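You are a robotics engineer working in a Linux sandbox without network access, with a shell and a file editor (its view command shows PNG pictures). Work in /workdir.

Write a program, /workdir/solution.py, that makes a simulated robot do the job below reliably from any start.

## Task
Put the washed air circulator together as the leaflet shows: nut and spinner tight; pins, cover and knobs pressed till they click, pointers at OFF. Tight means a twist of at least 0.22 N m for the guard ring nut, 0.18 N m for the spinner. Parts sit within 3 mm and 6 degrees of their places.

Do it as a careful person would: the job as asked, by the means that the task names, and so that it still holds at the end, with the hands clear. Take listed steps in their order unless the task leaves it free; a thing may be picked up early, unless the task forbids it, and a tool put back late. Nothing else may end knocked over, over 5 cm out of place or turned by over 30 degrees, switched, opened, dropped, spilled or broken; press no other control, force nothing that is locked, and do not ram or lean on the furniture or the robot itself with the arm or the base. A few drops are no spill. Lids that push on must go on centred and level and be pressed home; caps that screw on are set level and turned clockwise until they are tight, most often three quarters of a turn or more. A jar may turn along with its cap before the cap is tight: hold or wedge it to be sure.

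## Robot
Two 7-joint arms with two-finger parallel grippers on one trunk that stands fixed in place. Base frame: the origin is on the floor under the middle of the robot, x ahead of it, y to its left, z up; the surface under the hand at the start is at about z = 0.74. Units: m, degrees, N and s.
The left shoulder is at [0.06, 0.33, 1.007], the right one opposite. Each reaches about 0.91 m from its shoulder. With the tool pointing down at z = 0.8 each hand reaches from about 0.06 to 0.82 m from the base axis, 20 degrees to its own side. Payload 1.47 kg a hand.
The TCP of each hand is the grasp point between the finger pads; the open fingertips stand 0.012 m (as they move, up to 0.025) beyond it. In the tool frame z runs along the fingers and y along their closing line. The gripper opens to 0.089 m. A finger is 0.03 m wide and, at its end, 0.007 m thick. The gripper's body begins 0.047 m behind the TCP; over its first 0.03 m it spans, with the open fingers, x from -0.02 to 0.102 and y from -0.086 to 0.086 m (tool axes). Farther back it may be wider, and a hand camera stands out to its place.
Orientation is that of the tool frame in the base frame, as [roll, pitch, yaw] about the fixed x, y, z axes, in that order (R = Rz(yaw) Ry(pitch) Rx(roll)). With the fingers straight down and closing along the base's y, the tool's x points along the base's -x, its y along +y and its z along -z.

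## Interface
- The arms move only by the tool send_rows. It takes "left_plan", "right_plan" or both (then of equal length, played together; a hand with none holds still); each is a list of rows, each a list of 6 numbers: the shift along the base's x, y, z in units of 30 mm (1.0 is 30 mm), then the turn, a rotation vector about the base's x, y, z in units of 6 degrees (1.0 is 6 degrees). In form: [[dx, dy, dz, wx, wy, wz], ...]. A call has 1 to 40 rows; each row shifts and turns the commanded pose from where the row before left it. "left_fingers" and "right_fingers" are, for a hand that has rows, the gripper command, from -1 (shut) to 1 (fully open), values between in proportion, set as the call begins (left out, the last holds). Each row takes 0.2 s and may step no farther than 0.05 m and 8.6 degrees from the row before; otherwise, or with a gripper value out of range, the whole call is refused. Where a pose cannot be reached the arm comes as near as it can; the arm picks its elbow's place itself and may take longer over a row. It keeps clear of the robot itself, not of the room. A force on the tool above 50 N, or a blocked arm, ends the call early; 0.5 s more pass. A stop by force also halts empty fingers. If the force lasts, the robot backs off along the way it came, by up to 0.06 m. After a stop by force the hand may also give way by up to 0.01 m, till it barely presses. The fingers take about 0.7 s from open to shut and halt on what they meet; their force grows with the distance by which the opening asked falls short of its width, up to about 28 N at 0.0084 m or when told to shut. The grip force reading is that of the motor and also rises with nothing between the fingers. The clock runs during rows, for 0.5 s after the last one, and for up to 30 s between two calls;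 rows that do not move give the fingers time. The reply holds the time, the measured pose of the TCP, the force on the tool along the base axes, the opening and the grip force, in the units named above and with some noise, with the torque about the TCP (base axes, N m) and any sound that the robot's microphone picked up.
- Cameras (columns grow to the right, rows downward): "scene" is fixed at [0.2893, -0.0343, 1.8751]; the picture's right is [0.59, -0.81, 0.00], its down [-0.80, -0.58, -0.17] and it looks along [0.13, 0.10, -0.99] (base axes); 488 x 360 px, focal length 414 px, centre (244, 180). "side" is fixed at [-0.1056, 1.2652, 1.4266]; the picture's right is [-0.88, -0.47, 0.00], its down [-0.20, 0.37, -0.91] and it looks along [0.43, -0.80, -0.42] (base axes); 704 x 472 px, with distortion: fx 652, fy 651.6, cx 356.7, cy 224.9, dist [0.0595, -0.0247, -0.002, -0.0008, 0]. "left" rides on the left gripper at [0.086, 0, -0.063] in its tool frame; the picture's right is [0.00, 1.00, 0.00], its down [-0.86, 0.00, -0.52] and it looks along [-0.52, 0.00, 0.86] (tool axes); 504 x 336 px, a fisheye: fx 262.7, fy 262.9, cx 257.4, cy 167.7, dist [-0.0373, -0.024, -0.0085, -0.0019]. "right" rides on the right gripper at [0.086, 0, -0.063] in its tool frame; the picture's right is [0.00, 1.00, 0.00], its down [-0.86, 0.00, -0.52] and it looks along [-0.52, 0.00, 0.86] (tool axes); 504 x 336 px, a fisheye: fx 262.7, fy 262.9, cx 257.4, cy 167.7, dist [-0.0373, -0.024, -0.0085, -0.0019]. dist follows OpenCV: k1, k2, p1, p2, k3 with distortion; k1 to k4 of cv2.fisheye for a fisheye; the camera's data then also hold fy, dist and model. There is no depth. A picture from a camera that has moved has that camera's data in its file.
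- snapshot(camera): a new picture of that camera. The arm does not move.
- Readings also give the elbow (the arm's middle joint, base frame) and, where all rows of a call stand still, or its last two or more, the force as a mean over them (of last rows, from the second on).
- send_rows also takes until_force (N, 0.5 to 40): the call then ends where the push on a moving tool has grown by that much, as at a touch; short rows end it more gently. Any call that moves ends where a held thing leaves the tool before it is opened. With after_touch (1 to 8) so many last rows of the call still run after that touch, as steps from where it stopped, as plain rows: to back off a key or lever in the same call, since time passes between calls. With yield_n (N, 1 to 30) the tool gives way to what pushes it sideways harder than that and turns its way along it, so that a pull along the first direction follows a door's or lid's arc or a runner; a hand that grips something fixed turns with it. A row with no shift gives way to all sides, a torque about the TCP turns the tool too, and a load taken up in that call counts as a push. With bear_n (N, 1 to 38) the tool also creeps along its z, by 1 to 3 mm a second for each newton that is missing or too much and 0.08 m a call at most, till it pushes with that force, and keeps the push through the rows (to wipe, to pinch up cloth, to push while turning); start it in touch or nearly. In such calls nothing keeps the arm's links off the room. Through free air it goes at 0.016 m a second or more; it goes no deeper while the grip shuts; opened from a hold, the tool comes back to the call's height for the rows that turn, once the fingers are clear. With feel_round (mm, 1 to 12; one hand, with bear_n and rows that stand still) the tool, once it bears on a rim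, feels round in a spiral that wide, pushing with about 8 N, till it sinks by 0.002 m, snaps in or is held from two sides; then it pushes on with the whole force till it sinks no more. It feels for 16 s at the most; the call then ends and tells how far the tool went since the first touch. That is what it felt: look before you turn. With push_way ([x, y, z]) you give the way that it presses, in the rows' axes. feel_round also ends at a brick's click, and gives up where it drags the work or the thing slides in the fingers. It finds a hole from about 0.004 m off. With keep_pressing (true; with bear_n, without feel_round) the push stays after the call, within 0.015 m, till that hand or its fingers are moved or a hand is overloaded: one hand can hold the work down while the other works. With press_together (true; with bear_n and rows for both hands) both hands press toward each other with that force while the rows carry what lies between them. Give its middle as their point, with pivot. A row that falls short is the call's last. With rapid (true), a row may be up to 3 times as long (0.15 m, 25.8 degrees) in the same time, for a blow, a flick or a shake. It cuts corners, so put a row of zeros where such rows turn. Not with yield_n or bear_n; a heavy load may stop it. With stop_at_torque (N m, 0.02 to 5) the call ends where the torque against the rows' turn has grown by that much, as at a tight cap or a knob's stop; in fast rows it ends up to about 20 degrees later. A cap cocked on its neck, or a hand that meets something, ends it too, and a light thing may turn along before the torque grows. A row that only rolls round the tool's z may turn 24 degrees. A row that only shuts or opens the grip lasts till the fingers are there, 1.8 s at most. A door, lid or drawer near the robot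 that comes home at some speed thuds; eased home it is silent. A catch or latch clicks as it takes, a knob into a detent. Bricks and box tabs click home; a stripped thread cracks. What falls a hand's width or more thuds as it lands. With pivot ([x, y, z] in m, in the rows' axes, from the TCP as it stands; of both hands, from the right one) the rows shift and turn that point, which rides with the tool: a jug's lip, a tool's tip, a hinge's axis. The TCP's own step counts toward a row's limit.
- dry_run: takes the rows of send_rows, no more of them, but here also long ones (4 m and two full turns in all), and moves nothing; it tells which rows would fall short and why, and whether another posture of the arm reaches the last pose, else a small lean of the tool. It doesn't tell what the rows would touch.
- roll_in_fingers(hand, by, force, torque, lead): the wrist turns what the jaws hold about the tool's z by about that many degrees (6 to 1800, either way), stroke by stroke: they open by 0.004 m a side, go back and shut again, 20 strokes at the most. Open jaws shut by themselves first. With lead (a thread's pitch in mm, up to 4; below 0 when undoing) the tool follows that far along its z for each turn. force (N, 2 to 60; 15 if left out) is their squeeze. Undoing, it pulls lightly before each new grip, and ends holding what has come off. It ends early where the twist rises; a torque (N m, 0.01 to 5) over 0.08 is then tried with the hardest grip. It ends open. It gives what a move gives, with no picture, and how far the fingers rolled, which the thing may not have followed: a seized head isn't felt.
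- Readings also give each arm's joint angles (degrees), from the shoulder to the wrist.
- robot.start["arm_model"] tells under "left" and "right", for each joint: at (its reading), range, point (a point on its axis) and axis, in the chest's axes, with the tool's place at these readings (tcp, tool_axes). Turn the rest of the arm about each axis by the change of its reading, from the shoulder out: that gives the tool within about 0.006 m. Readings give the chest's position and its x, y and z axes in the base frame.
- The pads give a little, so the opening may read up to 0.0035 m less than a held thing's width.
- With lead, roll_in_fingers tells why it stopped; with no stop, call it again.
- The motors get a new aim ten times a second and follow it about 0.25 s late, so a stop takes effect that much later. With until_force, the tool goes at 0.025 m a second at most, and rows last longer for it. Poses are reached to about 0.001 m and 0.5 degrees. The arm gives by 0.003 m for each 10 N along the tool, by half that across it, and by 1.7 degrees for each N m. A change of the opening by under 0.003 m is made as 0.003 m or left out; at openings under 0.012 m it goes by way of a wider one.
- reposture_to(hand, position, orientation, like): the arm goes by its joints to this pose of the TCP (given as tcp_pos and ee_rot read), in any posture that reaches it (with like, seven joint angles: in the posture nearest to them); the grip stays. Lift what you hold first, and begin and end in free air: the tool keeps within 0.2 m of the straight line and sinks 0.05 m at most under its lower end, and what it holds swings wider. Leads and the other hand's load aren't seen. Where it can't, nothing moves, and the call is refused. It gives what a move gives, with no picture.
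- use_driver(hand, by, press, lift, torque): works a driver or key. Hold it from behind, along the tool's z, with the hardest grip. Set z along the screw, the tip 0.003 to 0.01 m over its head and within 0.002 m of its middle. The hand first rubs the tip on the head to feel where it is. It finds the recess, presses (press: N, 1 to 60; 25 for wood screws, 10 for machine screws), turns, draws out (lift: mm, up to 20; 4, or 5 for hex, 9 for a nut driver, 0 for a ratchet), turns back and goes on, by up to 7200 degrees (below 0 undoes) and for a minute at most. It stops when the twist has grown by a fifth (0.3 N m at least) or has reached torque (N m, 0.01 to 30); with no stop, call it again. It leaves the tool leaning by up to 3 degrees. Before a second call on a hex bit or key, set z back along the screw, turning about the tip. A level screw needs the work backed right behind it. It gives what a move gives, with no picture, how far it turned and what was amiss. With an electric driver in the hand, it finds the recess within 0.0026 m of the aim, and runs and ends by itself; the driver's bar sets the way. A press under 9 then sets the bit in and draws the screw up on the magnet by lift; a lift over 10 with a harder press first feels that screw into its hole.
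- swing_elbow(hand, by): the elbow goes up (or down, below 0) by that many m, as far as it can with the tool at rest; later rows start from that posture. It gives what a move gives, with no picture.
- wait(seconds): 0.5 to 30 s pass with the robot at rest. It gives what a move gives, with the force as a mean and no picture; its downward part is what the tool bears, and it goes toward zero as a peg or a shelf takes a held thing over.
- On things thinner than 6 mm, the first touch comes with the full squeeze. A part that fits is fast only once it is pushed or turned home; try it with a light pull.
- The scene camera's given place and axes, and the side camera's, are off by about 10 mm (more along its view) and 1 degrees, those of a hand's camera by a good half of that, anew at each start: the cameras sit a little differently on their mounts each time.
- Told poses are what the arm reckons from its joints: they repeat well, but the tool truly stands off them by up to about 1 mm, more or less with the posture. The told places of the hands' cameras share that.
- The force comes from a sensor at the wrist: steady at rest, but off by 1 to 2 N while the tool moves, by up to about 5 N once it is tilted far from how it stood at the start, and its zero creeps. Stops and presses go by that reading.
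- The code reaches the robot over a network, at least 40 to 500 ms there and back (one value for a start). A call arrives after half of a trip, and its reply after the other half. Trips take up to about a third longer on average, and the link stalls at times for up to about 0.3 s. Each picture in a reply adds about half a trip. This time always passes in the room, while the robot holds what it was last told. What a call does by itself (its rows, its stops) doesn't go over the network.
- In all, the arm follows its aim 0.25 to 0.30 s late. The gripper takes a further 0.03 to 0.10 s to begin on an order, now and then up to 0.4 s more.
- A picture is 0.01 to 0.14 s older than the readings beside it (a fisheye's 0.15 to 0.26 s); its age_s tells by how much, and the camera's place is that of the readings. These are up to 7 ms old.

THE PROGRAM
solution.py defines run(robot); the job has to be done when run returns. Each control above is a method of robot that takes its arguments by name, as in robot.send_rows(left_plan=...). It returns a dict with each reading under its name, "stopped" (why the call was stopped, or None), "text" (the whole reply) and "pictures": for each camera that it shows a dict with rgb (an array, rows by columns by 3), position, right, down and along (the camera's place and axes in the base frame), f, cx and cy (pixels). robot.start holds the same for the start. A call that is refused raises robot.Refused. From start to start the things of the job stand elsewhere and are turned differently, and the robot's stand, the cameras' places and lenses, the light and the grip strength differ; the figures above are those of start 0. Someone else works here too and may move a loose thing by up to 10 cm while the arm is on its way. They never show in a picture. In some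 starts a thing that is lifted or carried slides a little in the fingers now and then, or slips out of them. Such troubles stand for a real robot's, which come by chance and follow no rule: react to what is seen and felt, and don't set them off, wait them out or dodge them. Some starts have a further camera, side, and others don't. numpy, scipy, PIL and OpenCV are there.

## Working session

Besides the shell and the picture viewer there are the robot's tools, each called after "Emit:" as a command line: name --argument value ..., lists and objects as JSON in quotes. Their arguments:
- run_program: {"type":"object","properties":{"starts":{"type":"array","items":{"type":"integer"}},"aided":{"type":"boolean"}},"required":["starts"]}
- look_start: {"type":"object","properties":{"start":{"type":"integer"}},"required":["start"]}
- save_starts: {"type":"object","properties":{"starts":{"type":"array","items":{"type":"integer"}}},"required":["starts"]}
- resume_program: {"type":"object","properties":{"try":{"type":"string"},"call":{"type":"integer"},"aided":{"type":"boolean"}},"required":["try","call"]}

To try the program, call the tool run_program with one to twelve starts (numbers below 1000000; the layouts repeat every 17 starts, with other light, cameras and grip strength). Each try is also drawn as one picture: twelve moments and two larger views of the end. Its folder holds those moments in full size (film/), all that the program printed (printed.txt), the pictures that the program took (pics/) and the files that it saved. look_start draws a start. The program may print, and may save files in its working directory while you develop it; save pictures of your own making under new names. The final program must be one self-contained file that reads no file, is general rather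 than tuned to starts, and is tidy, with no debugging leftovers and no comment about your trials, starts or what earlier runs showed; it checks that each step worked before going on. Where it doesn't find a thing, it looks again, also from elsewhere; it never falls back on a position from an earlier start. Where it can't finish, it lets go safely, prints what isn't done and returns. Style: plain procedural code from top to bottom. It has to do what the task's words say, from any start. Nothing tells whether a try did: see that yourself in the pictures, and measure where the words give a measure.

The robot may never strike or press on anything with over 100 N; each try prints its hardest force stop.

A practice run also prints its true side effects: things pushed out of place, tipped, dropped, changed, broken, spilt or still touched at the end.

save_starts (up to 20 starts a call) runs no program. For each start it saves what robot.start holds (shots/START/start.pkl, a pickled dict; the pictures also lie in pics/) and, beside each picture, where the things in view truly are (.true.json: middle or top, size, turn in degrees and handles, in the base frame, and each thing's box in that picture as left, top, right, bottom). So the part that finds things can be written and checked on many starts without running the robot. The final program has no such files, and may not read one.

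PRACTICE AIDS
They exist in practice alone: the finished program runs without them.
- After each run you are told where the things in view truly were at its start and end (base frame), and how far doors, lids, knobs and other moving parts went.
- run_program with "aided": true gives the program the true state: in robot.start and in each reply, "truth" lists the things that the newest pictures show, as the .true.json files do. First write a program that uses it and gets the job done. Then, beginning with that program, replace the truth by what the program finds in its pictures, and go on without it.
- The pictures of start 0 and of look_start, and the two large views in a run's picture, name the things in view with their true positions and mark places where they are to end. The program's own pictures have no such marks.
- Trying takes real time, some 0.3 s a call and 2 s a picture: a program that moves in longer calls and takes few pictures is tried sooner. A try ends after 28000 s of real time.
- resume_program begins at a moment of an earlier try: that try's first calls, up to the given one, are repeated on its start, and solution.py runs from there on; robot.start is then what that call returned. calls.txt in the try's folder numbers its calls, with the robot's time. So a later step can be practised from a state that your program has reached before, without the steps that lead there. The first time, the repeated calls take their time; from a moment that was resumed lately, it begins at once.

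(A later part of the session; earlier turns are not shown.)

```bash
cd /workdir; cat src/g_find.py src/h_survey.py
```

```text
# ---------------------------------------------------------------- finding things in a picture

CYAN = (-1, 1, 0)
# Pairs of circles (tint, middle, height, inner radius, outer radius) between which a thing stands out.
MARKS = {
    'body': [(DARK, AXIS, 0.109, 0.008, 0.030)] * 2 + [(LIGHT, (x, y), 0.025, 0.018, 0.042) for x in (-0.11, 0.06) for y in (-0.055, 0.055)],
    'tray': [(LIGHT, (x, y), 0.008, 0.014, 0.036) for x in (-0.13, 0.13) for y in (-0.14, 0.14)],
    'knob': [(BLUE, AXIS, 0.009, 0.010, 0.020)],
    'cover': [(BLUE, AXIS, 0.012, 0.018, 0.027)],
    'spinner': [(ORANGE, AXIS, 0.009, 0.012, 0.021)],
    'pin': [(ORANGE, AXIS, 0.007, 0.005, 0.013)],
    'nut': [(DARK, AXIS, 0.008, 0.020, 0.031), (DARK, AXIS, 0.008, 0.020, 0.004)],
    'impeller': [(CYAN, AXIS, 0.026, 0.013, 0.086), (CYAN, AXIS, 0.015, 0.06, 0.086), (LIGHT, AXIS, 0.026, 0.01, 0.001)],
    'rear guard': [(BLUE, AXIS, 0.003, 0.022, 0.011), (BLUE, AXIS, 0.038, 0.086, 0.1)],
    'front guard': [(LIGHT, AXIS, 0.054, 0.018, 0.008), (LIGHT, AXIS, 0.007, 0.086, 0.097)],
}
# What tells a thing's turn: (tint, radius, height, where it lies in the thing's frame).
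POINTERS = {'knob': (LIGHT, 0.008, 0.0174, [180]), 'rear guard': (RED, 0.0315, 0.003, [180]),
            'front guard': (LIGHT, 0.104, 0.009, [180, -60, 60]), 'pin': (ORANGE, 0.015, 0.007, [180])}


def shade(view, points, tint):
    return np.log(np.maximum(colours(view, points), 0) + 8) @ np.array(tint, np.float32)


def spots(view, shape, around, reach, step=0.003):
    """Frames near `around` at which a thing stands out in the view, the likeliest first, with their scores."""
    across = np.arange(-reach, reach + 1e-9, step)
    grid = np.stack(np.meshgrid(across, across, [0]), -1)[:, :, 0]
    ring = toward(np.arange(0, 360, 30.0))
    score = np.zeros(grid.shape[:2], np.float32)
    for tint, middle, height, inner, outer in MARKS[shape]:
        middles = apply(around, grid + np.r_[middle, height])
        within, without = (shade(view, (middles[:, :, None] + r * ring).reshape(len(grid), -1, 3), tint) for r in (inner, outer))
        if not sum(tint):
            without = np.maximum(without, 0)
        contrast = np.tanh((within - without) / 0.5).reshape(score.shape + (-1,)).mean(-1)
        score += contrast * in_sight(view, middles) / len(MARKS[shape])
    smooth = cv2.GaussianBlur(score, (0, 0), 0.7)
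    peaks = (smooth == cv2.dilate(smooth, np.ones((5, 5)))) & (score > 0.15)
    order = np.argsort(-score[peaks])
    return [(around @ upright(*at), value) for at, value in zip(grid[peaks][order], score[peaks][order])]


def turned(view, shape, frame):
    """The frame, turned about its axis to where the thing's pointer is seen."""
    if shape not in POINTERS:
        return frame
    tint, radius, height, angles = POINTERS[shape]
    turns = np.arange(-180, 180.0) / len(angles)
    points = apply(frame, radius * toward(turns[:, None] + angles) + height * UP)
    values, seen = shade(view, points, tint), in_sight(view, points)
    values = np.where(seen, values, np.median(values)).mean(1)
    weights = np.maximum(values - (values.max() + np.median(values)) / 2, 0) * (abs(wrap((turns - turns[values.argmax()]) * len(angles))) < 40)
    return frame @ upright(yaw=heading(weights @ toward(turns * len(angles))) / len(angles))


# ---------------------------------------------------------------- looking the table over

PARTS = ['rear guard', 'front guard', 'impeller', 'cover', 'spinner', 'knob 1', 'knob 2', 'nut', 'pin 1', 'pin 2', 'pin 3']
HEAD = 0.020 * UP


def on_body(x=0.0, y=0.0, z=0.0):
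    return where['body'] @ upright(x, y, z)


def on_bench(x=0.0, y=0.0, z=0.0):
    return link['bench'] @ upright(x, y, z)


def half(frame):
    """The hand on whose half of the table a frame lies."""
    return HANDS[int(apply(inverse(link['bench']), frame[:3, 3])[1] < 0)]


def best_spot(shape, views, around, reach, play):
    """Where on the table a large thing fits best in any of the views, and the share of its edges that agree."""
    fits = [fit(shape, frame, [view], play, (14, 9, 6, 4, 3, 2)) + (score,)
            for view in views for frame, score in spots(view, shape, around, reach, 0.005)[:8]]
    frame, share, _ = max(fits, key=lambda found: found[1] + found[2], default=(around, 0, 0))
    return upright(*frame[:2, 3], TABLE, heading(frame[:3, 0])), share


def find_body():
    """Finds the body from where the hands stand, or else from a few other places."""
    views = [view_of(hand, link['robot'].start['pictures'][hand]) for hand in HANDS]
    for place in ((0.5, 0.15), (0.6, 0.3), (0.42, 0.25), (0.62, 0.15), None):
        frame, share = best_spot('body', views, upright(0.6, 0.05, TABLE), 0.32, LOOSE)
        if share > 0.65:
            where['body'] = link['bench'] = frame
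            return
        if place:
            frame = tool_frame([*place, 1.08, 0, 20])
            reposture('left', frame, posture('left', frame)[1])
            views = [snap('left')]
    raise Setback('the body is not to be seen')


def calibrate(hand):
    """Looks at the body from all round, to learn where it stands and how the hand's camera is mounted."""
    call_on(hand)
    point = on_body(-0.03, 0, 0.06)[:3, 3]
    way = np.sign(reading(hand, 'joint angles')[6]) * SIDE[hand] or 1
    views = [look(hand, point, 0.23, way * turn, lean) for turn, lean in ((125, -5), (65, 25), (0, 45), (0, 10), (-65, 25), (-125, -5))]
    frame = best_spot('body', views[3:4], where['body'], 0.12, LOOSE)[0]
    frame, share = fit('body', frame, views, FLAT, (20, 14, 9, 6, 4, 3, 2, 2), calibrate=True)
    if share < 0.5:
        mount[hand] = np.zeros(6)
        raise Setback(f'the {hand} camera does not agree with the shape of the body')
    where['body'] = frame
    if length((frame - link['bench'])[:3, 3]) < 0.03:
        link['bench'] = frame


def lying(frame, tilt=0):
    """The frame of a pin whose head lies at the origin of an upright frame, with its stem along -x and raised by the tilt."""
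    return frame @ nudge([0.007, 0, 0, 0, np.radians(90 + tilt), 0]) @ upright(-0.007, 0, -0.027)


def stands(frame):
    return frame[2, 2] > 0.8


def hidden(view, shape, frame):
    """Whether a part at this frame would be inside or behind a known thing, the leaflet or the wall."""
    middle = apply(frame, BULK[shape][0][1] * 0.75 * UP)
    way = eye(view)[:3, 3] - middle
    line = middle + np.arange(0, 0.3, 0.006)[:, None] * way / length(way)
    skip = [name for name in where if kind(name) in ('tray', 'socket')]
    return clearance(np.vstack([line, np.r_[middle[:2], TRAY_FLOOR + 0.002]]), skip).min() < 0.001


def refit(name, frame, views, windows=(6, 4, 3, 2)):
    """Fits a thing that rests on the table or a tray."""
    if 'guard' in name:
        return max((fit(name, frame @ upright(yaw=yaw), views, FLAT, windows) for yaw in (0, 4, -4, 8, -8, 12, -12)), key=lambda found: found[1])
    if stands(frame):
        return fit(name, frame, views, SLIDE, windows)
    return fit(name, frame, views, (0.01, 0.01, 0, 0, 0, 0.3), windows, upright(*apply(frame, HEAD)))


def read_pointer(frame, view):
    """A knob's frame from its white pointer, and the share of the pointer's edges that agree."""
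    return fit('pointer', turned(view, 'knob', frame), [view], (0.004, 0.004, 0, 0, 0, 0.3), (5, 3, 2, 2))


def sightings(shape, views, around):
    """Where loose things of a shape show in the views, the surest first."""
    found = []
    for view in views:
        spotted = [frame for frame, score in spots(view, shape, around, 0.24) if score > 0.45 and apply(inverse(link['bench']), frame[:3, 3])[0] > -0.22]
        for frame in [frame for frame in spotted[:40] if not hidden(view, shape, frame)][:6]:
            ray = frame[:3, 3] - eye(view)[:3, 3]
            frame = turned(view, shape, upright(*(ray * (floor(frame[:3, 3]) - frame[2, 3]) / ray[2])) @ frame)
            found.append(refit(shape, lying(frame) if shape == 'pin' else frame, [view]) + (view,))
        if shape == 'pin':
            found += [refit(shape, raised(frame, 0.003), [view], (2, 2)) + (view,) for name, frame in where.items() if kind(name) == 'socket']
    return sorted((sighting for sighting in found if sighting[1] > 0.45), key=lambda sighting: -sighting[1])


def survey(hand, variant=0):
    """Looks over the hand's half of the table and notes where the loose parts lie."""
    call_on(hand)
    side, turn = SIDE[hand], (0, 35, -35)[variant % 3]
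    points = [on_bench(-0.07, side * y, 0.01)[:3, 3] for y in ((0.30,) if hand == 'left' and not variant else (0.17, 0.36))]
    views = [look(hand, point, 0.30, turn, 25) for point in points]
    around, tray = on_bench(-0.02, side * 0.25), f'tray {HANDS.index(hand)}'
    frame, share = best_spot('tray', views, around, 0.12, FLAT)
    if share > 0.4:
        where[tray] = fit('tray', frame, views, FLAT, (3, 2))[0]
        for number, at in enumerate(SOCKETS if hand == 'right' else []):
            where[f'socket {number}'] = where[tray] @ upright(*at, 0.004)
    for name in set(PARTS) - fixed:
        if name in where and half(where[name]) == hand:
            del where[name]
    for shape in dict.fromkeys(map(kind, PARTS)):
        names = [name for name in PARTS if kind(name) == shape and name not in where]
        for frame, _, view in sightings(shape, views, raised(around, 0.004)) if names else []:
            if names and not hidden(view, shape, frame):
                where[names.pop(0)] = frame


def take_stock(hand):
    """The first survey of a half of the table, from another side after each setback."""
    survey(hand, link['setbacks'])
    if hand == 'right' and 'tray 1' not in where:
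        raise Setback('the tray with the sockets is not to be seen')


def find(name):
    """Surveys the table until the part shows, unless it sits on the body."""
    if name in fixed:
        return
    hand = half(where[name]) if name in where else 'right'
    for variant in range(6):
        survey(hand, variant // 2)
        if name in where:
            return
        hand = other(hand)
    raise Setback(f'the {kind(name)} is not to be seen')


def two_views(hand, height):
    """Pictures of the assembly from two sides."""
    call_on(hand)
    point = on_body(-0.01, 0, height)[:3, 3]
    way = np.sign(reading(hand, 'joint angles')[6]) * -SIDE[hand] or 1
    return [look(hand, point, 0.22, way * turn, 45) for turn in (45, -45)]


def locate(hand):
    """Learns anew where the assembly stands, as this arm and its camera reckon it."""
    name = next(name for name in ('front guard', 'rear guard', 'body') if name in fixed)
    views, old = two_views(hand, 0.06 if name == 'body' else 0.13), where[name]
    places = [old] + [frame for frame, _ in spots(views[0], name, old, 0.11, 0.005)[:2]]
    frame, share, enough = old, 0, 0.55 - 0.07 * sum(kind(part) == 'pin' for part in fixed)
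    for guess in [place @ upright(yaw=yaw) for place in places for yaw in (0, -6, 6, -12, 12, -18, -24)]:
        if share < 0.55:
            found = fit(name.replace('rear guard', 'rim'), guess, views, (0.02, 0.02, 0.002, 0, 0, 0.2), (12, 8, 5, 3, 2))
            frame, share = found if found[1] > share else (frame, share)
    if share < enough:
        raise Setback(f'the {name} is not where it was')
    change = raised(frame, (old - frame)[2, 3]) @ inverse(old)
    for part in fixed:
        where[part] = change @ where[part]
```

```bash
cd /workdir; cat src/i_handle.py
```

```text
# ---------------------------------------------------------------- choosing how to take a part

# A part's width in the jaws, their gap on the way down, and how high over its foot their tips end.
GRIPS = {'knob': (0.0268, 0.040, 0.005), 'nut': (0.049, 0.062, 0.002), 'spinner': (0.029, 0.042, 0.004),
         'impeller': (0.038, 0.050, 0.0165), 'cover': (0.042, 0.055, 0.0085), 'pin': (0.014, 0.022, 0.017),
         'rear guard': (0.0075, 0.022, 0.032), 'front guard': (0.0412, 0.056, 0.044)}
DICE = np.random.default_rng(0)


def tips_at(point, side, lean, width, offset):
    """The tool frame with the lowest edge of the fingertips at the point's height, and their `offset` along x over it."""
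    frame = tool_frame([0, 0, 0, side, lean])
    tips = apply(frame, [(x, 0, fingertip(width)) for x in (offset, -0.015, 0.015)])
    return upright(*(point - np.r_[tips[0, :2], tips[1:, 2].min()])) @ frame


def upright_grips(shape):
    """Tool frames, in a standing part's frame, that take it from above."""
    width, _, low = GRIPS[shape]
    if shape == 'rear guard':
        return np.array([tips_at(0.086 * toward(at) + low * UP, at + turn, 0, width, 0)
                         for at in (135, 120, 150, 105, 225, 240, 210, 255) for turn in (-90, 90)])
    ways = [(low, lean, max(-lean / 2000, -0.012)) for lean in (0, 8, 16, 24, 32, 40)]
    if shape == 'pin':
        ways = [(low - 0.001, lean, min(-0.012, -lean / 3200)) for lean in range(0, 41, 8)]
        ways += [(low - lean / 2200, lean, 0.011) for lean in (0, 8, 16)]
    return np.array([tips_at(height * UP, side, lean, width, offset) for side in range(0, 360, 15) for height, lean, offset in ways])


def crowding(frames, width, gap, skip, step=0.005):
    """How closely the hand comes to things as it shuts in each tool frame; from 1 on it is too close."""
    points = np.vstack([hand_points(gap, step), finger_points(width, step)])
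    return np.maximum(0.005 - clearance(apply(frames, points), skip, True).min(-1), 0) / 0.005


def burden(*costs):
    return sum(np.where(cost > 1, 5 * cost, cost ** 2) for cost in costs)


def whim(count=None):
    """Chance costs that grow with the setbacks, so that a grip that failed is not tried over and over."""
    return DICE.uniform(-0.15, 0.15, count) * min(link['setbacks'], 3)


def choose(name, grips, seats, hands=HANDS):
    """The cost, hand, grip and seat that are easiest both where the part lies and where it goes."""
    best, (width, gap, _) = (40, None, None, None), GRIPS[kind(name)]
    crowded = crowding(where[name] @ grips, width, gap, [name])
    leans = abs(tool_pose(where[name] @ grips)[:, 4])
    for hand in hands:
        costs = burden(strain(hand, where[name] @ grips), crowded) + leans / 60 + whim(len(grips))
        for number in np.argsort(costs, kind='stable'):
            if costs[number] >= best[0]:
                break
            ends = costs[number] + burden(strain(hand, seats @ grips[number]))
            hopeful = np.argsort(ends, kind='stable')[:8]
            if ends[hopeful[0]] < best[0]:
                totals = ends[hopeful] + burden(crowding(seats[hopeful] @ grips[number], width, gap, [name]))
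                if totals.min() < best[0]:
                    best = totals.min(), hand, grips[number], seats[hopeful[totals.argmin()]]
    return best


def all_round(seat):
    return np.array([seat @ upright(yaw=yaw) for yaw in range(0, 360, 15)])


# ---------------------------------------------------------------- working by touch

STIFFNESS = 2500


def settle(hand, frame):
    """Brings the tool to a frame in free air and takes the force there as its zero."""
    aim[hand], link['idle'] = tool(hand), reading(hand, 'wrist_force')
    if glide(hand, frame, step=0.01, turn=4, rest=2, until_force=6) or length(push(hand)) > 4:
        raise Setback(f'the {hand} hand met something')
    link['idle'] = reading(hand, 'wrist_force')


def push(hand):
    return reading(hand, 'wrist_force') - link['idle']


def bear_down(hand, goal, limit=3.5, step=0.002):
    """Steps the tool down to a frame, giving way sideways, until it bears with the limit or something clicks.

    Returns how far above the frame it is.
    """
    clicks = link['clicks']
    for _ in range(60):
        off, force = (tool(hand) - goal)[:3, 3], push(hand)
        if off[2] < 0.0004 or force[2] > limit or link['clicks'] > clicks:
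            break
        touching = length(force) > 1.5
        sideways = force[:2] / STIFFNESS if touching else -0.6 * off[:2]
        down = min(step, (limit + 2.5 - force[2]) / STIFFNESS if touching else off[2])
        if follow(hand, [upright(*sideways, -down) @ aim[hand]] * 2):
            raise Setback(f'the {hand} hand was stopped: {link["reply"]["stopped"]}')
    return (tool(hand) - goal)[2, 3]


def sweep(hand, frame, step=0.02):
    """Moves the tool straight to a frame through free air."""
    if glide(hand, frame, step) and link['reply']['stopped']:
        raise Setback(f'the {hand} hand was stopped: {link["reply"]["stopped"]}')


def lift(hand, height):
    sweep(hand, raised(aim[hand], height), 0.006)


def load(hand):
    """The frame of the part in the hand."""
    return tool(hand) @ held[hand][1]


def holds(hand):
    return hand in held and reading(hand, 'opening') > 0.35 * GRIPS[kind(held[hand][0])][0]


def regard(hand, resting=False):
    """Looks how the part sits in the fingers: where it rests it can only have been shifted, later it can slide down."""
    name, frame, view = held[hand][0], load(hand), snap(hand)
    about = frame @ upright(yaw=heading((inverse(frame) @ tool(hand))[:3, 1]) - 90)
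    about[:3, 3] = apply(tool(hand), 0.02 * UP)
    play = (0.004, 0.002, 0, 0, 0, 0) if resting else (0, 0.0015, 0.01, 0, 0, 0)
    if resting and not stands(frame):
        play = (0, 0.002, 0.004, 0.2, 0, 0)
    if 'guard' in name:
        play = (0.004, 0.002, 0.004, 0.03, 0.03, 0.05)
    shape, slides = kind(name).replace('knob', 'pointer'), [0] if resting else [0, 0.004, 0.008]
    frame, share = max((fit(shape, raised(frame, -slide), [view], play, (7, 4, 3, 2), about) for slide in slides), key=lambda found: found[1])
    if not holds(hand):
        raise Setback(f'the {kind(name)} has left the fingers')
    sight = (frame - eye(view))[:3, 3]
    slid = (load(hand) - frame)[2, 3] * length(sight[:2]) / length(sight) > 0.0005
    if share > 0.25 and (resting or slid or 'guard' in name):
        held[hand] = name, inverse(tool(hand)) @ frame


def grasp(hand, name, frame, width, slack=0.003, step=0.004):
    """Lets the open fingers down round a part, to a tool frame, and shuts them."""
    settle(hand, raised(frame, 0.022))
    if bear_down(hand, frame, 3, step) > slack:
        raise Setback(f'the fingers met something beside the {kind(name)}')
    if abs(fingers(hand, 0) - width) > 0.003:
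        raise Setback(f'the fingers did not close on the {kind(name)}')
    held[hand] = name, inverse(tool(hand)) @ where[name]


def confirm(name, view):
    """Checks in a close view that a loose part is still where it was seen, and notes its exact place."""
    frame, share = refit(name, where[name], [view], (10, 6, 4, 3, 2))
    if kind(name) == 'knob':
        frame, share = read_pointer(frame if share > 0.45 else where[name], view)
    if share < 0.28 or length((frame - where[name])[:3, 3]) > 0.008:
        raise Setback(f'the {kind(name)} is not where it was')
    where[name] = frame


def pick(hand, name, grip):
    width, gap, _ = GRIPS[kind(name)]
    call_on(hand)
    fingers(hand, gap)
    travel(hand, raised(where[name] @ grip, 0.045))
    confirm(name, snap(hand))
    grasp(hand, name, where[name] @ grip, width)
    regard(hand, resting=True)
    lift(hand, 0.03)


def caught(hand):
    """Whether the held part, eased off what it rests on, is stopped both ways sideways, as in a hole."""
    middle, places = raised(tool(hand), 0.001), []
    for way in (-1, 1, 0):
        follow(hand, [middle @ upright(y=0.002 * way)] * 3)
        places.append(tool(hand)[:3, 3])
    return length(places[0] - places[1]) < 0.002


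# Where to try, one after the other, till a part finds its hole.
PROBES = [upright(*radius * toward(angle)) for radius, count in ((0, 1), (0.0012, 6), (0.0024, 12))
          for angle in np.arange(count) * 360 / count + radius * 25000]


def probe(hand, seat, limit):
    """Eases the held part off what it rests on, moves it over a seat and lets it down. Returns how far it sank."""
    goal, level = raised(seat, -0.002) @ inverse(held[hand][1]), tool(hand)[2, 3]
    for frame in (aim[hand], goal):
        if glide(hand, raised(frame, level + 0.001 - frame[2, 3]), rest=1):
            raise Setback(f'the {hand} hand was stopped: {link["reply"]["stopped"]}')
    bear_down(hand, goal, limit, 0.0025)
    return level - tool(hand)[2, 3]


def insert(hand, seat, depth, slack=0.002):
    """Lets the held part down onto a seat that it enters by `depth`, trying round about if it catches."""
    name = held[hand][0]
    travel(hand, raised(seat, depth + 0.012) @ inverse(held[hand][1]))
    regard(hand)
    settle(hand, raised(seat, depth + 0.003) @ inverse(held[hand][1]))
    for number, shift in enumerate(PROBES):
        dropped = probe(hand, shift @ seat, 3.5) > 0.7 * depth and number > 0
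        if (load(hand) - seat)[2, 3] > slack and (number == 0 or 'guard' in name):
            regard(hand)
        proud = (load(hand) - seat)[2, 3]
        if proud <= slack:
            return
        if proud < 0.009 and 'guard' not in name and (dropped or (number % 6 == 0 and caught(hand))):
            bear_down(hand, raised(tool(hand), -0.003))
            held[hand] = name, inverse(tool(hand)) @ raised(load(hand), (seat - load(hand))[2, 3])
            return
    raise Setback(f'the {kind(name)} did not go into its place')


def let_go(hand, place=None):
    """Takes the load off the part, notes its place, opens the fingers a little and draws them up."""
    name = held[hand][0]
    follow(hand, [upright(*(tool(hand) - aim[hand])[:3, 3]) @ aim[hand]] * 2)
    where[name] = load(hand) if place is None else place
    del held[hand]
    fingers(hand, reading(hand, 'opening') + 0.008)
    lift(hand, 0.03)


def push_home(hand, spot):
    """Pushes ever harder with the spot of the tool that touches, keeping it in place and then rocking it, until something clicks."""
    clicks, place = link['clicks'], apply(tool(hand), spot)
    for shift in PROBES[:1] * 12 + PROBES[1:7] * 2:
        back = apply(shift, place) - apply(tool(hand), spot) + push(hand) / STIFFNESS
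        down = np.clip((29 - push(hand)[2]) / STIFFNESS, -0.003, 0.003)
        if follow(hand, [upright(*back[:2], -down) @ aim[hand]] * 2) or link['clicks'] > clicks:
            return
    follow(hand, [aim[hand]] * 15, bear_n=38, push_way=[0, 0, -1])


def press(name):
    """Looks that a part sits on its place and presses straight down on it with the shut fingertips until it clicks."""
    top = BULK[kind(name)][0][1] * UP
    ways = [(0, 0), (0, 0.011), (0, -0.011)] + [(lean, -0.0145) for lean in (8, 16, 24, 32, 40)]
    options = np.array([tips_at(apply(where[name], top), side, lean, 0, offset) for lean, offset in ways for side in range(0, 360, 15)])
    crowded = burden(crowding(options, 0, 0, [name])) + abs(tool_pose(options)[:, 4]) / 40
    costs = np.array([burden(strain(hand, options)) + crowded for hand in HANDS])
    hand, frame = HANDS[costs.min(1).argmin()], options[costs.min(0).argmin()]
    call_on(hand)
    seen, share = fit(name, where[name], [look(hand, apply(where[name], top), 0.16, 0, 36)])
    if share < 0.3:
        forget(name)
        raise Setback(f'the {kind(name)} is not on its place')
    frame = upright(*(seen - where[name])[:3, 3]) @ frame
    fingers(hand, 0)
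    travel(hand, raised(frame, 0.02))
    settle(hand, raised(frame, 0.008))
    start, clicks = aim[hand], link['clicks']
    if bear_down(hand, raised(frame, -0.01)) > 0.001 and link['clicks'] == clicks:
        push_home(hand, apply(inverse(frame), apply(seen, top)))
    glide(hand, raised(start, 0.015), step=0.008)
    if link['clicks'] == clicks:
        raise Setback(f'the {kind(name)} did not click')
    fast.add(name)


def screwed(frame, point, pitch, first, last, step):
    """Tool frames that follow a thread clockwise about an upright axis through the point, from one angle to another."""
    angles = np.linspace(first, last, int(abs(last - first) / step) + 2)
    return [upright(*point, -angle) @ upright(*-point) @ raised(frame, -pitch * angle / 360) for angle in angles]


def wrench(hand, point, pitch, torque, idle):
    """Turns on in small steps and tells whether the twist has come to lie well over the torque."""
    twists = []
    while len(twists) < 20 and (len(twists) < 3 or max(twists[-2:]) > 0.08):
        follow(hand, screwed(aim[hand], point, pitch, 0, 1.2, 2)[1:] * 2)
        twists.append(reading(hand, 'torque')[2] - idle)
        if twists[-1] > 1.85 * torque or sum(twist > 1.3 * torque for twist in twists) > 3:
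            return True
    return False


def tighten(name, pitch, low, torque):
    """Turns a part down its six turns of thread, stroke by stroke and the last one slowly, until it is tight."""
    hand, (width, gap, _) = 'left', GRIPS[name]
    locate(hand)
    point = on_body(z=low)[:3, 3]
    for lean, swing in ((0, 264), (5, 140), (8, 120), (12, 100), (16, 90), (22, 80)):
        start = tips_at(point, bearing(hand, point) + swing / 2, lean, width, -0.0005 * lean)
        if strain(hand, np.array(screwed(start, point, pitch, 0, swing, 10))).max() < 0.95:
            break
    step = 8 if lean else 12
    fingers(hand, gap)
    travel(hand, raised(start, 0.03))
    settle(hand, raised(start, 0.02))
    if bear_down(hand, start, 4, 0.004) > 0.002:
        raise Setback(f'the fingers met something beside the {name}')
    while turns[name] < 3600:
        idle = reading(hand, 'torque')[2]
        if abs(fingers(hand, 0) - width) > 0.003:
            if not turns[name]:
                forget(name)
            raise Setback(f'the fingers did not close on the {name}')
        quick = np.clip(2040 - turns[name], 0, swing)
        stroke = screwed(start, point, pitch, 0, quick, step)[1:] + screwed(start, point, pitch, quick, swing, 2.5)[1:]
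        tight = follow(hand, stroke, stop_at_torque=0.12) and wrench(hand, point, pitch, torque, idle)
        fingers(hand, gap)
        done = (tool_pose(start)[3] - tool_pose(tool(hand))[3] + 20) % 360 - 20
        turns[name] += done
        if tight and turns[name] < 1500:
            raise Setback(f'the {name} binds before it is down')
        if tight:
            fast.add(name)
            return lift(hand, 0.03)
        follow(hand, screwed(start, point, pitch, done, 0, step) + [start])
    del turns[name]
    raise Setback(f'the {name} does not get tight')
```

```bash
cd /workdir; cat src/j_pins.py src/k_job.py
```

```text
# ---------------------------------------------------------------- the pins

PINS = [name for name in PARTS if kind(name) == 'pin']


def sockets():
    return [frame for name, frame in where.items() if kind(name) == 'socket']


def pin_hand(name):
    return 'left' if where[name][1, 3] > 0.15 else 'right'


def pin_from(name, views):
    """How a pin lies or stands where its head was seen, and the share of its edges that agree."""
    head = apply(where[name], HEAD)
    guesses = [lying(upright(*head[:2], floor(head), yaw)) for yaw in range(0, 360, 30)]
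    guesses += [raised(frame, 0.003) for frame in sockets() if length((frame[:3, 3] - head)[:2]) < 0.02]
    fits = [max((refit(name, guess, views, (8, 5, 3, 2)) for guess in guesses), key=lambda found: found[1])]
    frame = fits[0][0]
    if not stands(frame) and clearance(apply(frame, np.outer([0, 0.004, 0.008], UP)), PINS).min() < 0.002:
        fits += [refit(name, lying(bed(frame), tilt), views, (8, 5, 3, 2)) for tilt in (8, 14, 20, 26)]
    return max(fits, key=lambda found: found[1])


def study_pins(name):
    """Looks closely at a pin, and at the sockets and other pins that lie near it."""
    hand = pin_hand(name)
    call_on(hand)
    point = apply(where[name], HEAD)
    views = [look(hand, point, 0.17, turn, lean) for turn, lean in ((55, 0), (-55, 0), (0, 30))]
    for socket in [thing for thing in where if kind(thing) == 'socket' and length(where[thing][:3, 3] - point) < 0.1]:
        frame, share = fit('socket', where[socket], views, SLIDE, (5, 3, 2))
        if share > 0.5:
            where[socket] = frame
    for near in [pin for pin in PINS if pin in set(where) - fixed and length(apply(where[pin], HEAD) - point) < 0.07]:
        frame, share = pin_from(near, views)
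        if share > 0.4:
            where[near] = frame
        elif near == name:
            del where[name]
            raise Setback('the pin is not where it was')


def bed(frame):
    """The upright frame on the floor under a lying pin's head, with the stem along its -x."""
    head = apply(frame, HEAD)
    return upright(*head[:2], floor(head), heading(frame[:3, 2]))


def slanted_grips():
    """Tool frames, in a lying pin's frame, that take its head from so far behind that it can be turned upright."""
    grips = [tips_at(np.array([0.002, 0, 0.0015]), 180, lean, 0.014, -0.015) for lean in (57, 62, 52)]
    return inverse(lying(np.eye(4))) @ np.array(grips)


# Ways to pinch a lying pin: across its head, end to end, and by the head's two faces above the stem. Each has the hand's turn
# from the pin's axis, the width, the two spots to be pressed, how far askew the hand may be, how far the fingertips may go
# past the spots, and the cost of a poor hold.
PINCHES = [(turn + flip, width, np.array(spots), skew, depths, risk) for turn, width, spots, skew, depths, risk in (
    (0, 0.014, [(0, -0.007, 0.02), (0, 0.007, 0.02)], 25, (0.0015, 0.008), 0),
    (90, 0.027, [(0, 0, 0), (0, 0, 0.027)], 42, (0.0015, 0.008), 0),
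    (90, 0.014, [(-0.006, 0, 0.013), (-0.006, 0, 0.027)], 25, (0.002, 0.003), 0.8)) for flip in (0, 180)]


def pin_grips(settings, hand, name, turn, width, spots):
    """Costs, tool frames and gaps of grips on a lying pin; in a narrow place only a corner of the pads gets round it.

    The settings are the hand's skew and lean, how far the spots lie in from the pads' tips and off their middle,
    and how far along the head it is taken.
    """
    pin, (skew, lean, deep, offset, along) = where[name], settings
    spots = apply(pin, spots + np.outer(along * (turn % 180 == 0), UP)[:, None])
    frames = tool_frame(np.c_[spots.mean(1), heading(pin[:3, 2]) + turn + skew, lean])
    corners = [(0, side * radius, z) for side in (-1, 1) for radius, z in ((0.003, 0.027 - width), (0.007, 0.013), (0.007, 0.027))]
    across = apply(inverse(frames) @ pin, corners)[..., 1]
    frames[:, :3, 3] = apply(frames, np.c_[-offset, (across.max(1) + across.min(1)) / 2, deep - fingertip(width)][:, None])[:, 0]
    gaps, on_pad, shut = np.ptp(across, axis=1) + 0.004, apply(inverse(frames), spots), finger_points(width, 0.003)
    points = apply(frames, shut + np.sign(shut * [0, 1, 0]) * (gaps - width)[:, None, None] / 2)
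    margins = [np.minimum(0.015 - abs(on_pad[..., 0]), fingertip(width) - on_pad[..., 2]).min(1),
               clearance(np.hstack([points, apply(frames, shut)]), fixed | {name}).min(1),
               3 * (points[..., 2].min(1) - bed(pin)[2, 3]),
               clearance(apply(frames, hand_points(width, 0.03)[len(finger_points(width, 0.03)):]), [name], True).min(1)]
    costs = (np.maximum(1 - np.array(margins) / 0.0045, 0) ** 2).sum(0) + 0.7 * np.clip(1 - margins[1] / 0.001, 0, 1)
    return costs + 0.3 * burden(strain(hand, frames)) + abs(skew) / 100 + abs(lean) / 300, frames, gaps


def any_grip(hand, name):
    """The tool frame, width, gap and depth that get round a lying pin best, whichever way it then sits in the fingers."""
    options = []
    for *pinch, skew, depths, risk in PINCHES[:6 if where[name][2, 2] > -0.05 else 4]:
        bounds = [(-skew, skew), (-30, 56), depths, (-0.0135, 0.0135), (-0.005, 0.005)]
        best = differential_evolution(lambda settings: pin_grips(settings, hand, name, *pinch)[0], bounds, maxiter=25, popsize=20,
                                      seed=DICE, polish=False, updating='deferred', vectorized=True)
        costs, frames, gaps = pin_grips(best.x[:, None], hand, name, *pinch)
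        options.append((costs[0] + risk + whim(), frames[0], pinch[1], gaps[0], best.x[2]))
    return min(options, key=lambda option: option[0])[1:]


def lay_out(name):
    """Takes a lying pin from wherever it is and lays it in the open, with its stem pointing away from the right arm."""
    hand = pin_hand(name)
    frame, width, gap, depth = any_grip(hand, name)
    grip, slanted = inverse(lying(bed(where[name]))) @ frame, slanted_grips()[0]
    points = [apply(where['tray 1'], (x, y, 0.004)) for x in (-0.03, 0.02, 0.07) for y in (-0.07, 0, 0.07)]
    turns_off = np.array([0, 15, -15, 30, -30, 60, -60, 90, -90, 135, -135, 180])
    spots = np.array([lying(upright(*point, bearing('right', point) + 180 + turn)) for point in points for turn in turns_off])
    costs = 3 * burden(strain(hand, spots @ grip), crowding(spots @ grip, width, width + 0.02, [name]))
    costs += np.minimum(burden(strain('right', spots @ slanted), crowding(spots @ slanted, 0.014, 0.04, [name])), 5)
    costs += np.tile(abs(turns_off), len(points)) / 36
    hopeful = np.argsort(costs)[:25]
    ways = [tool_frame(route(hand, tool_pose(frame), tool_pose(spot @ grip), 0.83)[1]) for spot in spots[hopeful]]
    spot = spots[hopeful[np.argmin(costs[hopeful] + [burden(strain(hand, way).max()) for way in ways])]]
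    call_on(hand)
    fingers(hand, gap)
    travel(hand, raised(frame, 0.04))
    grasp(hand, name, frame, width, max(depth, 0.002), 0.002)
    if glide(hand, raised(aim[hand], 0.005), step=0.002, rest=2) or push(hand)[2] < -1.2:
        glide(hand, frame, step=0.002)
        let_go(hand)
        raise Setback('the pin does not come free')
    lift(hand, 0.025)
    travel(hand, raised(spot @ grip, 0.025))
    settle(hand, raised(spot @ grip, 0.012))
    bear_down(hand, raised(spot @ grip, 0.002), 2)
    let_go(hand, spot)


def stand_up(name):
    """Stands a lying pin in the first free socket that is handy."""
    taken = [frame[:3, 3] for pin, frame in where.items() if pin in PINS and stands(frame)]
    free = [all_round(raised(frame, 0.010)) for frame in sockets() if all(length(frame[:3, 3] - point) > 0.015 for point in taken)]
    for _ in range(3):
        cost, hand, grip, seat = min((choose(name, slanted_grips(), seats, ['right']) for seats in free), key=lambda way: max(way[0], 2.5))
        if cost < 3.2 and where[name][2, 2] > -0.05:
            pick(hand, name, grip)
            insert(hand, seat, 0.006, 0.0025)
            return let_go(hand, raised(seat, -0.007))
        lay_out(name)
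        study_pins(name)
    raise Setback('the pin does not come to lie in the open')


def next_pin(name):
    """Gives the name to the handiest loose pin: one that stands, else the one with most room round it."""
    find(name)
    ring = 0.02 * toward(np.arange(0, 360, 30.0))
    best = max((pin for pin in PINS if pin in where and pin not in fixed),
               key=lambda pin: stands(where[pin]) + np.minimum(clearance(apply(where[pin], HEAD) + ring, [pin]), 0.01).mean())
    where[best], where[name] = where[name], where[best]


# ---------------------------------------------------------------- the steps of the leaflet

def bring(name, seats, depth, slack):
    """Takes a part from where it was last seen to one of its seats, given in the body's frame. Returns the hand and the seat."""
    _, hand, grip, seat = choose(name, upright_grips(kind(name)), where['body'] @ seats)
    if not hand:
        raise Setback(f'there is no way to take the {kind(name)}')
    seat = inverse(where['body']) @ seat
    locate(hand)
    pick(hand, name, grip)
    insert(hand, where['body'] @ seat, depth, slack)
    return hand, where['body'] @ seat


def install(name, seats, depth, slack=0.002):
    hand, seat = bring(name, seats, depth, slack)
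    fixed.add(name)
    let_go(hand, seat)


def fit_knob(name):
    seat = upright(*STEMS[int(name[-1]) - 1], 0.028)[None]
    if name not in fixed:
        find(name)
        install(name, seat, 0.010)
    for _ in range(3):
        if name in fast:
            return
        view = look(link['hand'], apply(where[name], 0.017 * UP), 0.16, 0, 40)
        frame, share = read_pointer(where[name], view)
        if max(share, fit('knob', where[name], [view])[1]) < 0.35:
            forget(name)
            raise Setback('the knob is not on its stem')
        if share < 0.5 or abs(heading((inverse(where['body']) @ frame)[:3, 0])) < 3:
            return press(name)
        where[name] = frame
        install(name, seat, 0.010)
    raise Setback('the knob does not point at OFF')


def fit_rear_guard(name):
    if name not in fixed:
        find(name)
        install(name, upright(z=0.100)[None], 0.018)
    frame, share = fit(name, where[name], two_views(link['hand'], 0.12), FLAT)
    if share < 0.4:
        raise Setback('the rear guard is not seen on its place')
    where[name] = frame


def fit_nut(name):
    if name not in turns:
        find(name)
        install(name, all_round(upright(z=0.110)), 0.008)
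        turns[name] = 0
    tighten(name, 0.0013, 0.109, 0.22)
    where[name] = on_body(z=0.103)


def fit_impeller(name):
    if name not in fixed:
        find(name)
        if upside_down(name):
            return fit_turned_over(name, upright(z=0.124), 0.037)
        install(name, all_round(upright(z=0.124)), 0.037)


def fit_spinner(name):
    if name not in turns:
        find(name)
        install(name, all_round(upright(z=0.157)), 0.004, 0.0015)
        turns[name] = 0
    tighten(name, 0.0012, 0.155, 0.18)
    where[name] = on_body(z=0.150)


def fit_front_guard(name):
    seat = inverse(where['body']) @ raised(where['rear guard'], 0.036)
    lugs = [(x, y, 0) for x, y in LUGS]
    if name not in fixed:
        find(name)
        install(name, seat[None], 0.005)
    for allowed in (0.0022, 0.0026, 0.003):
        frame, share = fit(name, where[name], two_views(link['hand'], 0.14), FLAT)
        if share < 0.4:
            raise Setback('the front guard is not seen on its place')
        where[name] = frame
        if length(apply(frame, lugs) - apply(where['body'] @ seat, lugs)).max() < allowed:
            return
        install(name, seat[None], 0.005)
    raise Setback('the lugs of the guards do not meet')


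def work_in(hand, name):
    """Works a pin that is in the front guard's lug on into the rear guard's, moving the loose front guard round about."""
    seat, clicks = raised(load(hand), (where['rear guard'] - load(hand))[2, 3] + 0.037), link['clicks']
    for shift in PROBES:
        probe(hand, shift @ seat, 10)
        if (load(hand) - seat)[2, 3] < 0.002:
            bear_down(hand, raised(tool(hand), -0.01 * (link['clicks'] == clicks)), 20, 0.003)
            fixed.add(name)
            if link['clicks'] > clicks:
                fast.add(name)
            return let_go(hand)
    raise Setback('the pin does not go into the rear guard')


def fit_pin(name):
    if name not in fixed:
        next_pin(name)
        study_pins(name)
        if not stands(where[name]):
            stand_up(name)
            study_pins(name)
        if not stands(where[name]):
            raise Setback('the pin does not stand in its socket')
        seat = inverse(where['body']) @ where['front guard'] @ upright(*LUGS[PINS.index(name)], 0.006)
        work_in(bring(name, all_round(seat), 0.003, 0.0015)[0], name)
    if name not in fast:
        press(name)


def fit_cover(name):
    if name not in fixed:
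        find(name)
        install(name, all_round(inverse(where['body']) @ raised(where['front guard'], 0.048)), 0.006, 0.004)
    if name not in fast:
        press(name)


# ---------------------------------------------------------------- the job

def put_back(hand):
    """Returns the held part to where it was taken."""
    back = where[held[hand][0]] @ inverse(held[hand][1])
    lift(hand, 0.02)
    travel(hand, raised(back, 0.03))
    settle(hand, raised(back, 0.015))
    bear_down(hand, raised(back, -0.004))
    let_go(hand)


def recover():
    """Frees the hand at work after a setback."""
    hand = link['hand']
    if wall_gap(hand, reading(hand, 'joint angles')) < -0.01:
        note(link['robot'].swing_elbow(hand=hand, by=0.1))
    aim.update({either: tool(either) for either in HANDS})
    if holds(hand):
        return put_back(hand)
    if hand in held:
        forget(held.pop(hand)[0])
    if room(hand, aim[hand]) < 0.02:
        fingers(hand, min(reading(hand, 'opening') + 0.006, WIDE))
        lift(hand, 0.03)


def set_down():
    """Lowers a part that is still held onto whatever lies below it, and lets go."""
    hand = link['hand']
    if holds(hand):
        glide(hand, raised(aim[hand], TABLE - load(hand)[2, 3]), step=0.005, until_force=4)
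        let_go(hand)


def persist(step, *arguments, tries=12):
    """Does a step, and after a setback frees the hand and does it again. Tells whether it worked."""
    for attempt in range(tries):
        link['setbacks'] = attempt
        try:
            if attempt:
                recover()
            step(*arguments)
            return True
        except (Setback, link['robot'].Refused) as trouble:
            print(f'Setback: {trouble}')
    return False


def run(robot):
    link.update(robot=robot, hand='left')
    note(robot.start)
    fixed.add('body')
    for hand in HANDS:
        aim[hand], mount[hand] = tool(hand), np.zeros(6)
    persist(leave_wall, tries=1)
    ready = persist(find_body, tries=1) and all(persist(calibrate, hand) and persist(take_stock, hand) for hand in HANDS)
    steps = {'knob 1': fit_knob, 'knob 2': fit_knob, 'rear guard': fit_rear_guard, 'nut': fit_nut, 'impeller': fit_impeller,
             'spinner': fit_spinner, 'front guard': fit_front_guard, **dict.fromkeys(PINS, fit_pin), 'cover': fit_cover}
    for name in list(steps):
        if not (ready and persist(steps[name], name)):
            break
        del steps[name]
    if steps and ready:
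        persist(recover, tries=2)
        persist(set_down, tries=1)
    for hand in HANDS if ready else ():
        persist(park, hand, tries=2)
    print('Not done: ' + ', '.join(steps) if steps else 'The air circulator is put together.')
```

```bash
cd /workdir; cat dev/v.py; cat dev/res.py; cat /tmp/body.py; ls runs | tail -5; grep -v " \. " runs/036*/log.txt | cut -c1-170 | head -50; ls runs/036*/pics | tail -30
```

```text
import sys,pickle,glob,types,time,json,os
import numpy as np,cv2
src=''.join(open(f).read() for f in sorted(glob.glob('/workdir/src/[a-z]_*.py')))
s=types.ModuleType('s'); exec(compile(src,'/tmp/all.py','exec'),s.__dict__); open('/tmp/all.py','w').write(src)
np.set_printoptions(precision=2,suppress=True,linewidth=200)
def load(d):
    P=pickle.load(open(d+'/snaps.pkl','rb')); S=int(d.rstrip('/').split('start')[-1])
    st=pickle.load(open(f'/workdir/shots/{S%17}/start.pkl','rb')); s.link['robot']=types.SimpleNamespace(start=st)
    V={}
    for n,p in P.items():
        h=p.get('hand','right'); s.note(p['read']); V[n]=s.view_of(h,p); V[n]['raw']=p['rgb']
    for h in s.HANDS: s.mount[h]=np.zeros(6)
    s.where.clear()
    return V
def overlay(v,name,frame,size=420,window=2,pad=8):
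    pts,pix,ac,n=s.match(v,name,frame,window)
    tc=s.inverse(s.eye(v))@frame
    allp=s.edges(s.kind(name),s.inverse(tc)[:3,3])[0]; allp=allp[s.in_sight(v,s.apply(frame,allp))]
    if len(allp)<2: return np.zeros((size,size,3),np.uint8)
    U=s.project(v,s.apply(tc,allp)); u=s.project(v,s.apply(tc,pts))
    lo,hi=U.min(0)-pad,U.max(0)+pad; k=min(size/(hi-lo).max(),9); lo=(lo+hi)/2-size/k/2
    im=cv2.warpAffine(v['rgb'],np.array([[k,0,-lo[0]*k],[0,k,-lo[1]*k]]),(size,size),flags=cv2.INTER_CUBIC)
    im=np.clip(im*min(2.0,235/max(np.percentile(im,99),1)),0,255).astype(np.uint8)
    for a in U: cv2.circle(im,tuple(np.round((a-lo)*k).astype(int)),1,(255,0,255),-1)
    for a,b in zip(u,pix): cv2.circle(im,tuple(np.round((a-lo)*k).astype(int)),1,(255,0,0) if np.linalg.norm(a-b)>0.8 else (0,255,0),-1)
    return np.ascontiguousarray(im[::-1,::-1])
def label(im,t): cv2.putText(im,str(t),(4,im.shape[0]-6),0,0.5,(255,255,0),1); return im
def sheet(ims,f='/tmp/a.png',w=4):
    ims=list(ims)
    while len(ims)%w: ims.append(np.zeros_like(ims[0]))
    cv2.imwrite(f,np.vstack([np.hstack(ims[i:i+w]) for i in range(0,len(ims),w)])[...,::-1])
def xyw(F): return np.r_[F[:3,3]*1000,s.heading(F[:3,0])]
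from scipy.spatial.transform import Rotation
NAMES={'fan body':'body','rear guard':'rear guard','fan impeller':'impeller','front guard':'front guard','guard ring nut':'nut','spinner':'spinner','centre cover':'cover','locking pin':'pin','control knob':'knob','guard tray':'tray','blade tray':'tray'}
def truth_frames(T):
    out=[]
    for t in T:
        k=NAMES.get(t['name'])
        if not k: continue
        c=np.array(t['centre'],float); yaw=t['yaw']+90; z=t['foot_top_z'][0]
        off={'body':0.025,'rear guard':-0.0043,'front guard':0.009}.get(k,0)
        F=s.upright(c[0],c[1],z,yaw)@s.upright(off)
        if k=='pin' and t['tilt']>45:
            F=s.upright(*c,t['yaw'])@s.nudge(np.r_[0,0,0,0,np.radians(t['tilt']),0])@s.upright(z=-0.0135)
        out.append((k,F,t))
    return out
def calibrate(V,hands='LR'):
    for H in hands:
        vs=[V[f'{H}cal{i}'] for i in range(6)]
        B=[F for k,F,t in truth_frames(vs[2]['truth']) if k=='body'][0]
        F,q=s.fit('body',B,vs,s.FLAT,(20,14,9,6,4,3,2,2),calibrate=True); s.where['body']=F
def loadp(d):
    if not os.path.exists(d): d=glob.glob('/workdir/runs/%03d_start%s'%(int(d.split(':')[0]),d.split(':')[1]))[0]
    S=int(d.rstrip('/').split('start')[-1]); s.link['robot']=types.SimpleNamespace(start=pickle.load(open(f'/workdir/shots/{S%17}/start.pkl','rb')))
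    P={}
    with open(d+'/snaps.pks','rb') as f:
        while True:
            try: p=pickle.load(f)
            except EOFError: break
            P[p['call']]=p
    return P
s.link["setbacks"]=0
def use(p):
    p=dict(p,rgb=cv2.imdecode(p['rgb'],1)); s.note(p['read']); v=s.view_of(p['hand'],p); v['raw']=p['rgb']
    for k in ('mount','where','held','fixed'): getattr(s,k).clear(); getattr(s,k).update(p[k])
    s.link['bench']=p.get('bench',p['where'].get('body'))
    return v
def nearest_truth(v,k,F):
    G=[g for kk,g,_ in truth_frames(v['truth'] or []) if kk==k]
    return min(G,key=lambda g:s.length((g-F)[:3,3])) if G else None
# python res.py RUN:START SNAPCALL body.py  -> solution.py that restores the state of that snapshot and runs body's go()
import sys,pickle,base64,subprocess
from v import *
P=loadp(sys.argv[1]); p=P[int(sys.argv[2])]; st=s.link['robot'].start
def plain(x):
    if isinstance(x,np.ndarray): return 'np.array(%r)'%x.tolist()
    if isinstance(x,dict): return '{'+', '.join('%r: %s'%(k,plain(v)) for k,v in x.items())+'}'
    if isinstance(x,(tuple,list)): return '('+''.join(plain(v)+', ' for v in x)+')'
    if isinstance(x,(np.floating,np.integer)): return repr(x.item())
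    return repr(x)
state={k:p.get(k) for k in('mount','where','held','fixed','fast','turns','bench','extra')}
state['start']={k:st[k] for k in('chest position','arm_model')}
txt='\nSTATE = '+plain(state)+'\n'+open(sys.argv[3]).read()+'''
def run(robot):
    r=DevRobot(robot); now=robot.start; r.start=dict(now,**STATE['start']); link['robot']=r; note(now); link['bench']=STATE['bench']
    for k in('mount','where','held','fixed','fast','turns'): globals()[k].update(STATE[k])
    for k,v in (STATE['extra'] or {}).items(): globals()[k].update(v)
    for h in HANDS: aim[h]=tool(h)
    try: go()
    except Exception as e:
        dlog(traceback.format_exc()); print(repr(e))
'''
open('/tmp/extra.py','w').write(txt); subprocess.run(['sh','/workdir/dev/mk.sh','/tmp/extra.py'])
def go():
    link['hand']='left'
    print(persist(fit_impeller,'impeller',tries=2))
    for h in HANDS: park(h)
035_start118
035_start120
035_start124
035_start133
036_start59
 712.8 #0  > fit_impeller impeller
 712.8 #0   > find impeller
 712.8 #0    > survey right 0
 727.4 #10     fit tray moved [-0.6 -0.   0. ] share 0.96 err [-0.3  0.3  0. ] true [0.44, -0.145, 0.75] yaw -90.0/-90 tilt 0/0
 727.4 #10      seen front guard(21,-344) cover(-92,-151) spinner(-40,-199) pin 1(-159,-426) pin 2(-123,-334) pin 3(-199,-266)
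 727.4 #10    > survey left 0
 740.2 #15     fit tray moved [-0. -0.  0.] share 0.94 err [-0.2  1.1  4. ] true [0.44, 0.425, 0.746] yaw -90.0/-90 tilt 0/0
 740.2 #15      seen front guard(21,-344) impeller(-0,305) cover(-92,-151) spinner(-40,-199) pin 1(-159,-426) pin 2(-123,-334) pin 3(-199,-266)
 740.2 #15   > upside_down impeller
 744.7 #18    fit impeller moved [-0.6 -0.4  0. ] share 0.91 err [2.1 3.5 0. ] true [0.469, 0.442, 0.757] yaw 7.0/-90 tilt 180/0
 744.7 #18   > fit_turned_over impeller 0.037
 744.7 #18    > locate right
 759.4 #27     fit rim moved [-0.2 -1.4 -0.2] share 0.82 err [-0.  -0.   0.3] true [0.474, 0.139, 0.86] yaw -90.0/-90 tilt 0/0
 759.4 #27    > pass_over impeller left
 759.4 #27     > pick left impeller
 770.0 #34      fit impeller moved [ 0.7 -0.4  0. ] share 0.74 err [2.8 3.1 0. ] true [0.469, 0.442, 0.757] yaw 7.0/-90 tilt 180/0
 770.0 #34      > grasp left impeller 0.038
 781.0 #42       ! grasp Setback('the fingers did not close on the impeller')
 781.0 #42      ! pick Setback('the fingers did not close on the impeller')
 781.0 #42     ! pass_over Setback('the fingers did not close on the impeller')
 781.0 #42    ! fit_turned_over Setback('the fingers did not close on the impeller')
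 781.0 #42   ! fit_impeller Setback('the fingers did not close on the impeller')
 781.0 #42  > recover
 784.9 #44  > fit_impeller impeller
 784.9 #44   > find impeller
 784.9 #44    > survey left 0
 789.8 #48     fit tray moved [-0.  0.  0.] share 1.00 err [-0.1  1.2  4. ] true [0.44, 0.425, 0.746] yaw -90.0/-90 tilt 0/0
 789.8 #48      seen front guard(22,-343) impeller(6,305) cover(-92,-149) spinner(-39,-198) pin 1(-157,-425) pin 2(-122,-332) pin 3(-198,-265)
 789.8 #48   > upside_down impeller
 794.1 #51    fit impeller moved [ 0.1 -0.5  0. ] share 0.91 err [3.  4.3 0. ] true [0.476, 0.44, 0.757] yaw 7.0/-90 tilt 180/0
 794.1 #51   > fit_turned_over impeller 0.037
 794.1 #51    > locate right
 808.8 #60     fit rim moved [-0.1  0.1 -0.2] share 0.87 err [-0.1  0.1  0.3] true [0.474, 0.139, 0.86] yaw -90.0/-90 tilt 0/0
 808.8 #60    > pass_over impeller left
 808.8 #60     > pick left impeller
 819.1 #67      fit impeller moved [ 0.1 -0.   0. ] share 0.81 err [3.1 4.2 0. ] true [0.476, 0.44, 0.757] yaw 7.0/-90 tilt 180/0
 819.1 #67      > grasp left impeller 0.038
 829.8 #75       ! grasp Setback('the fingers did not close on the impeller')
 829.8 #75      ! pick Setback('the fingers did not close on the impeller')
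 829.8 #75     ! pass_over Setback('the fingers did not close on the impeller')
 829.8 #75    ! fit_turned_over Setback('the fingers did not close on the impeller')
 829.8 #75   ! fit_impeller Setback('the fingers did not close on the impeller')
458_left.json
458_left.png
466_right.json
466_right.png
469_right.json
469_right.png
474_left.json
474_left.png
477_left.json
477_left.png
483_right.json
483_right.png
486_right.json
486_right.png
494_left.json
494_left.png
508_left.json
508_left.png
511_left.json
511_left.png
518_right.json
518_right.png
521_right.json
521_right.png
528_left.json
528_left.png
```

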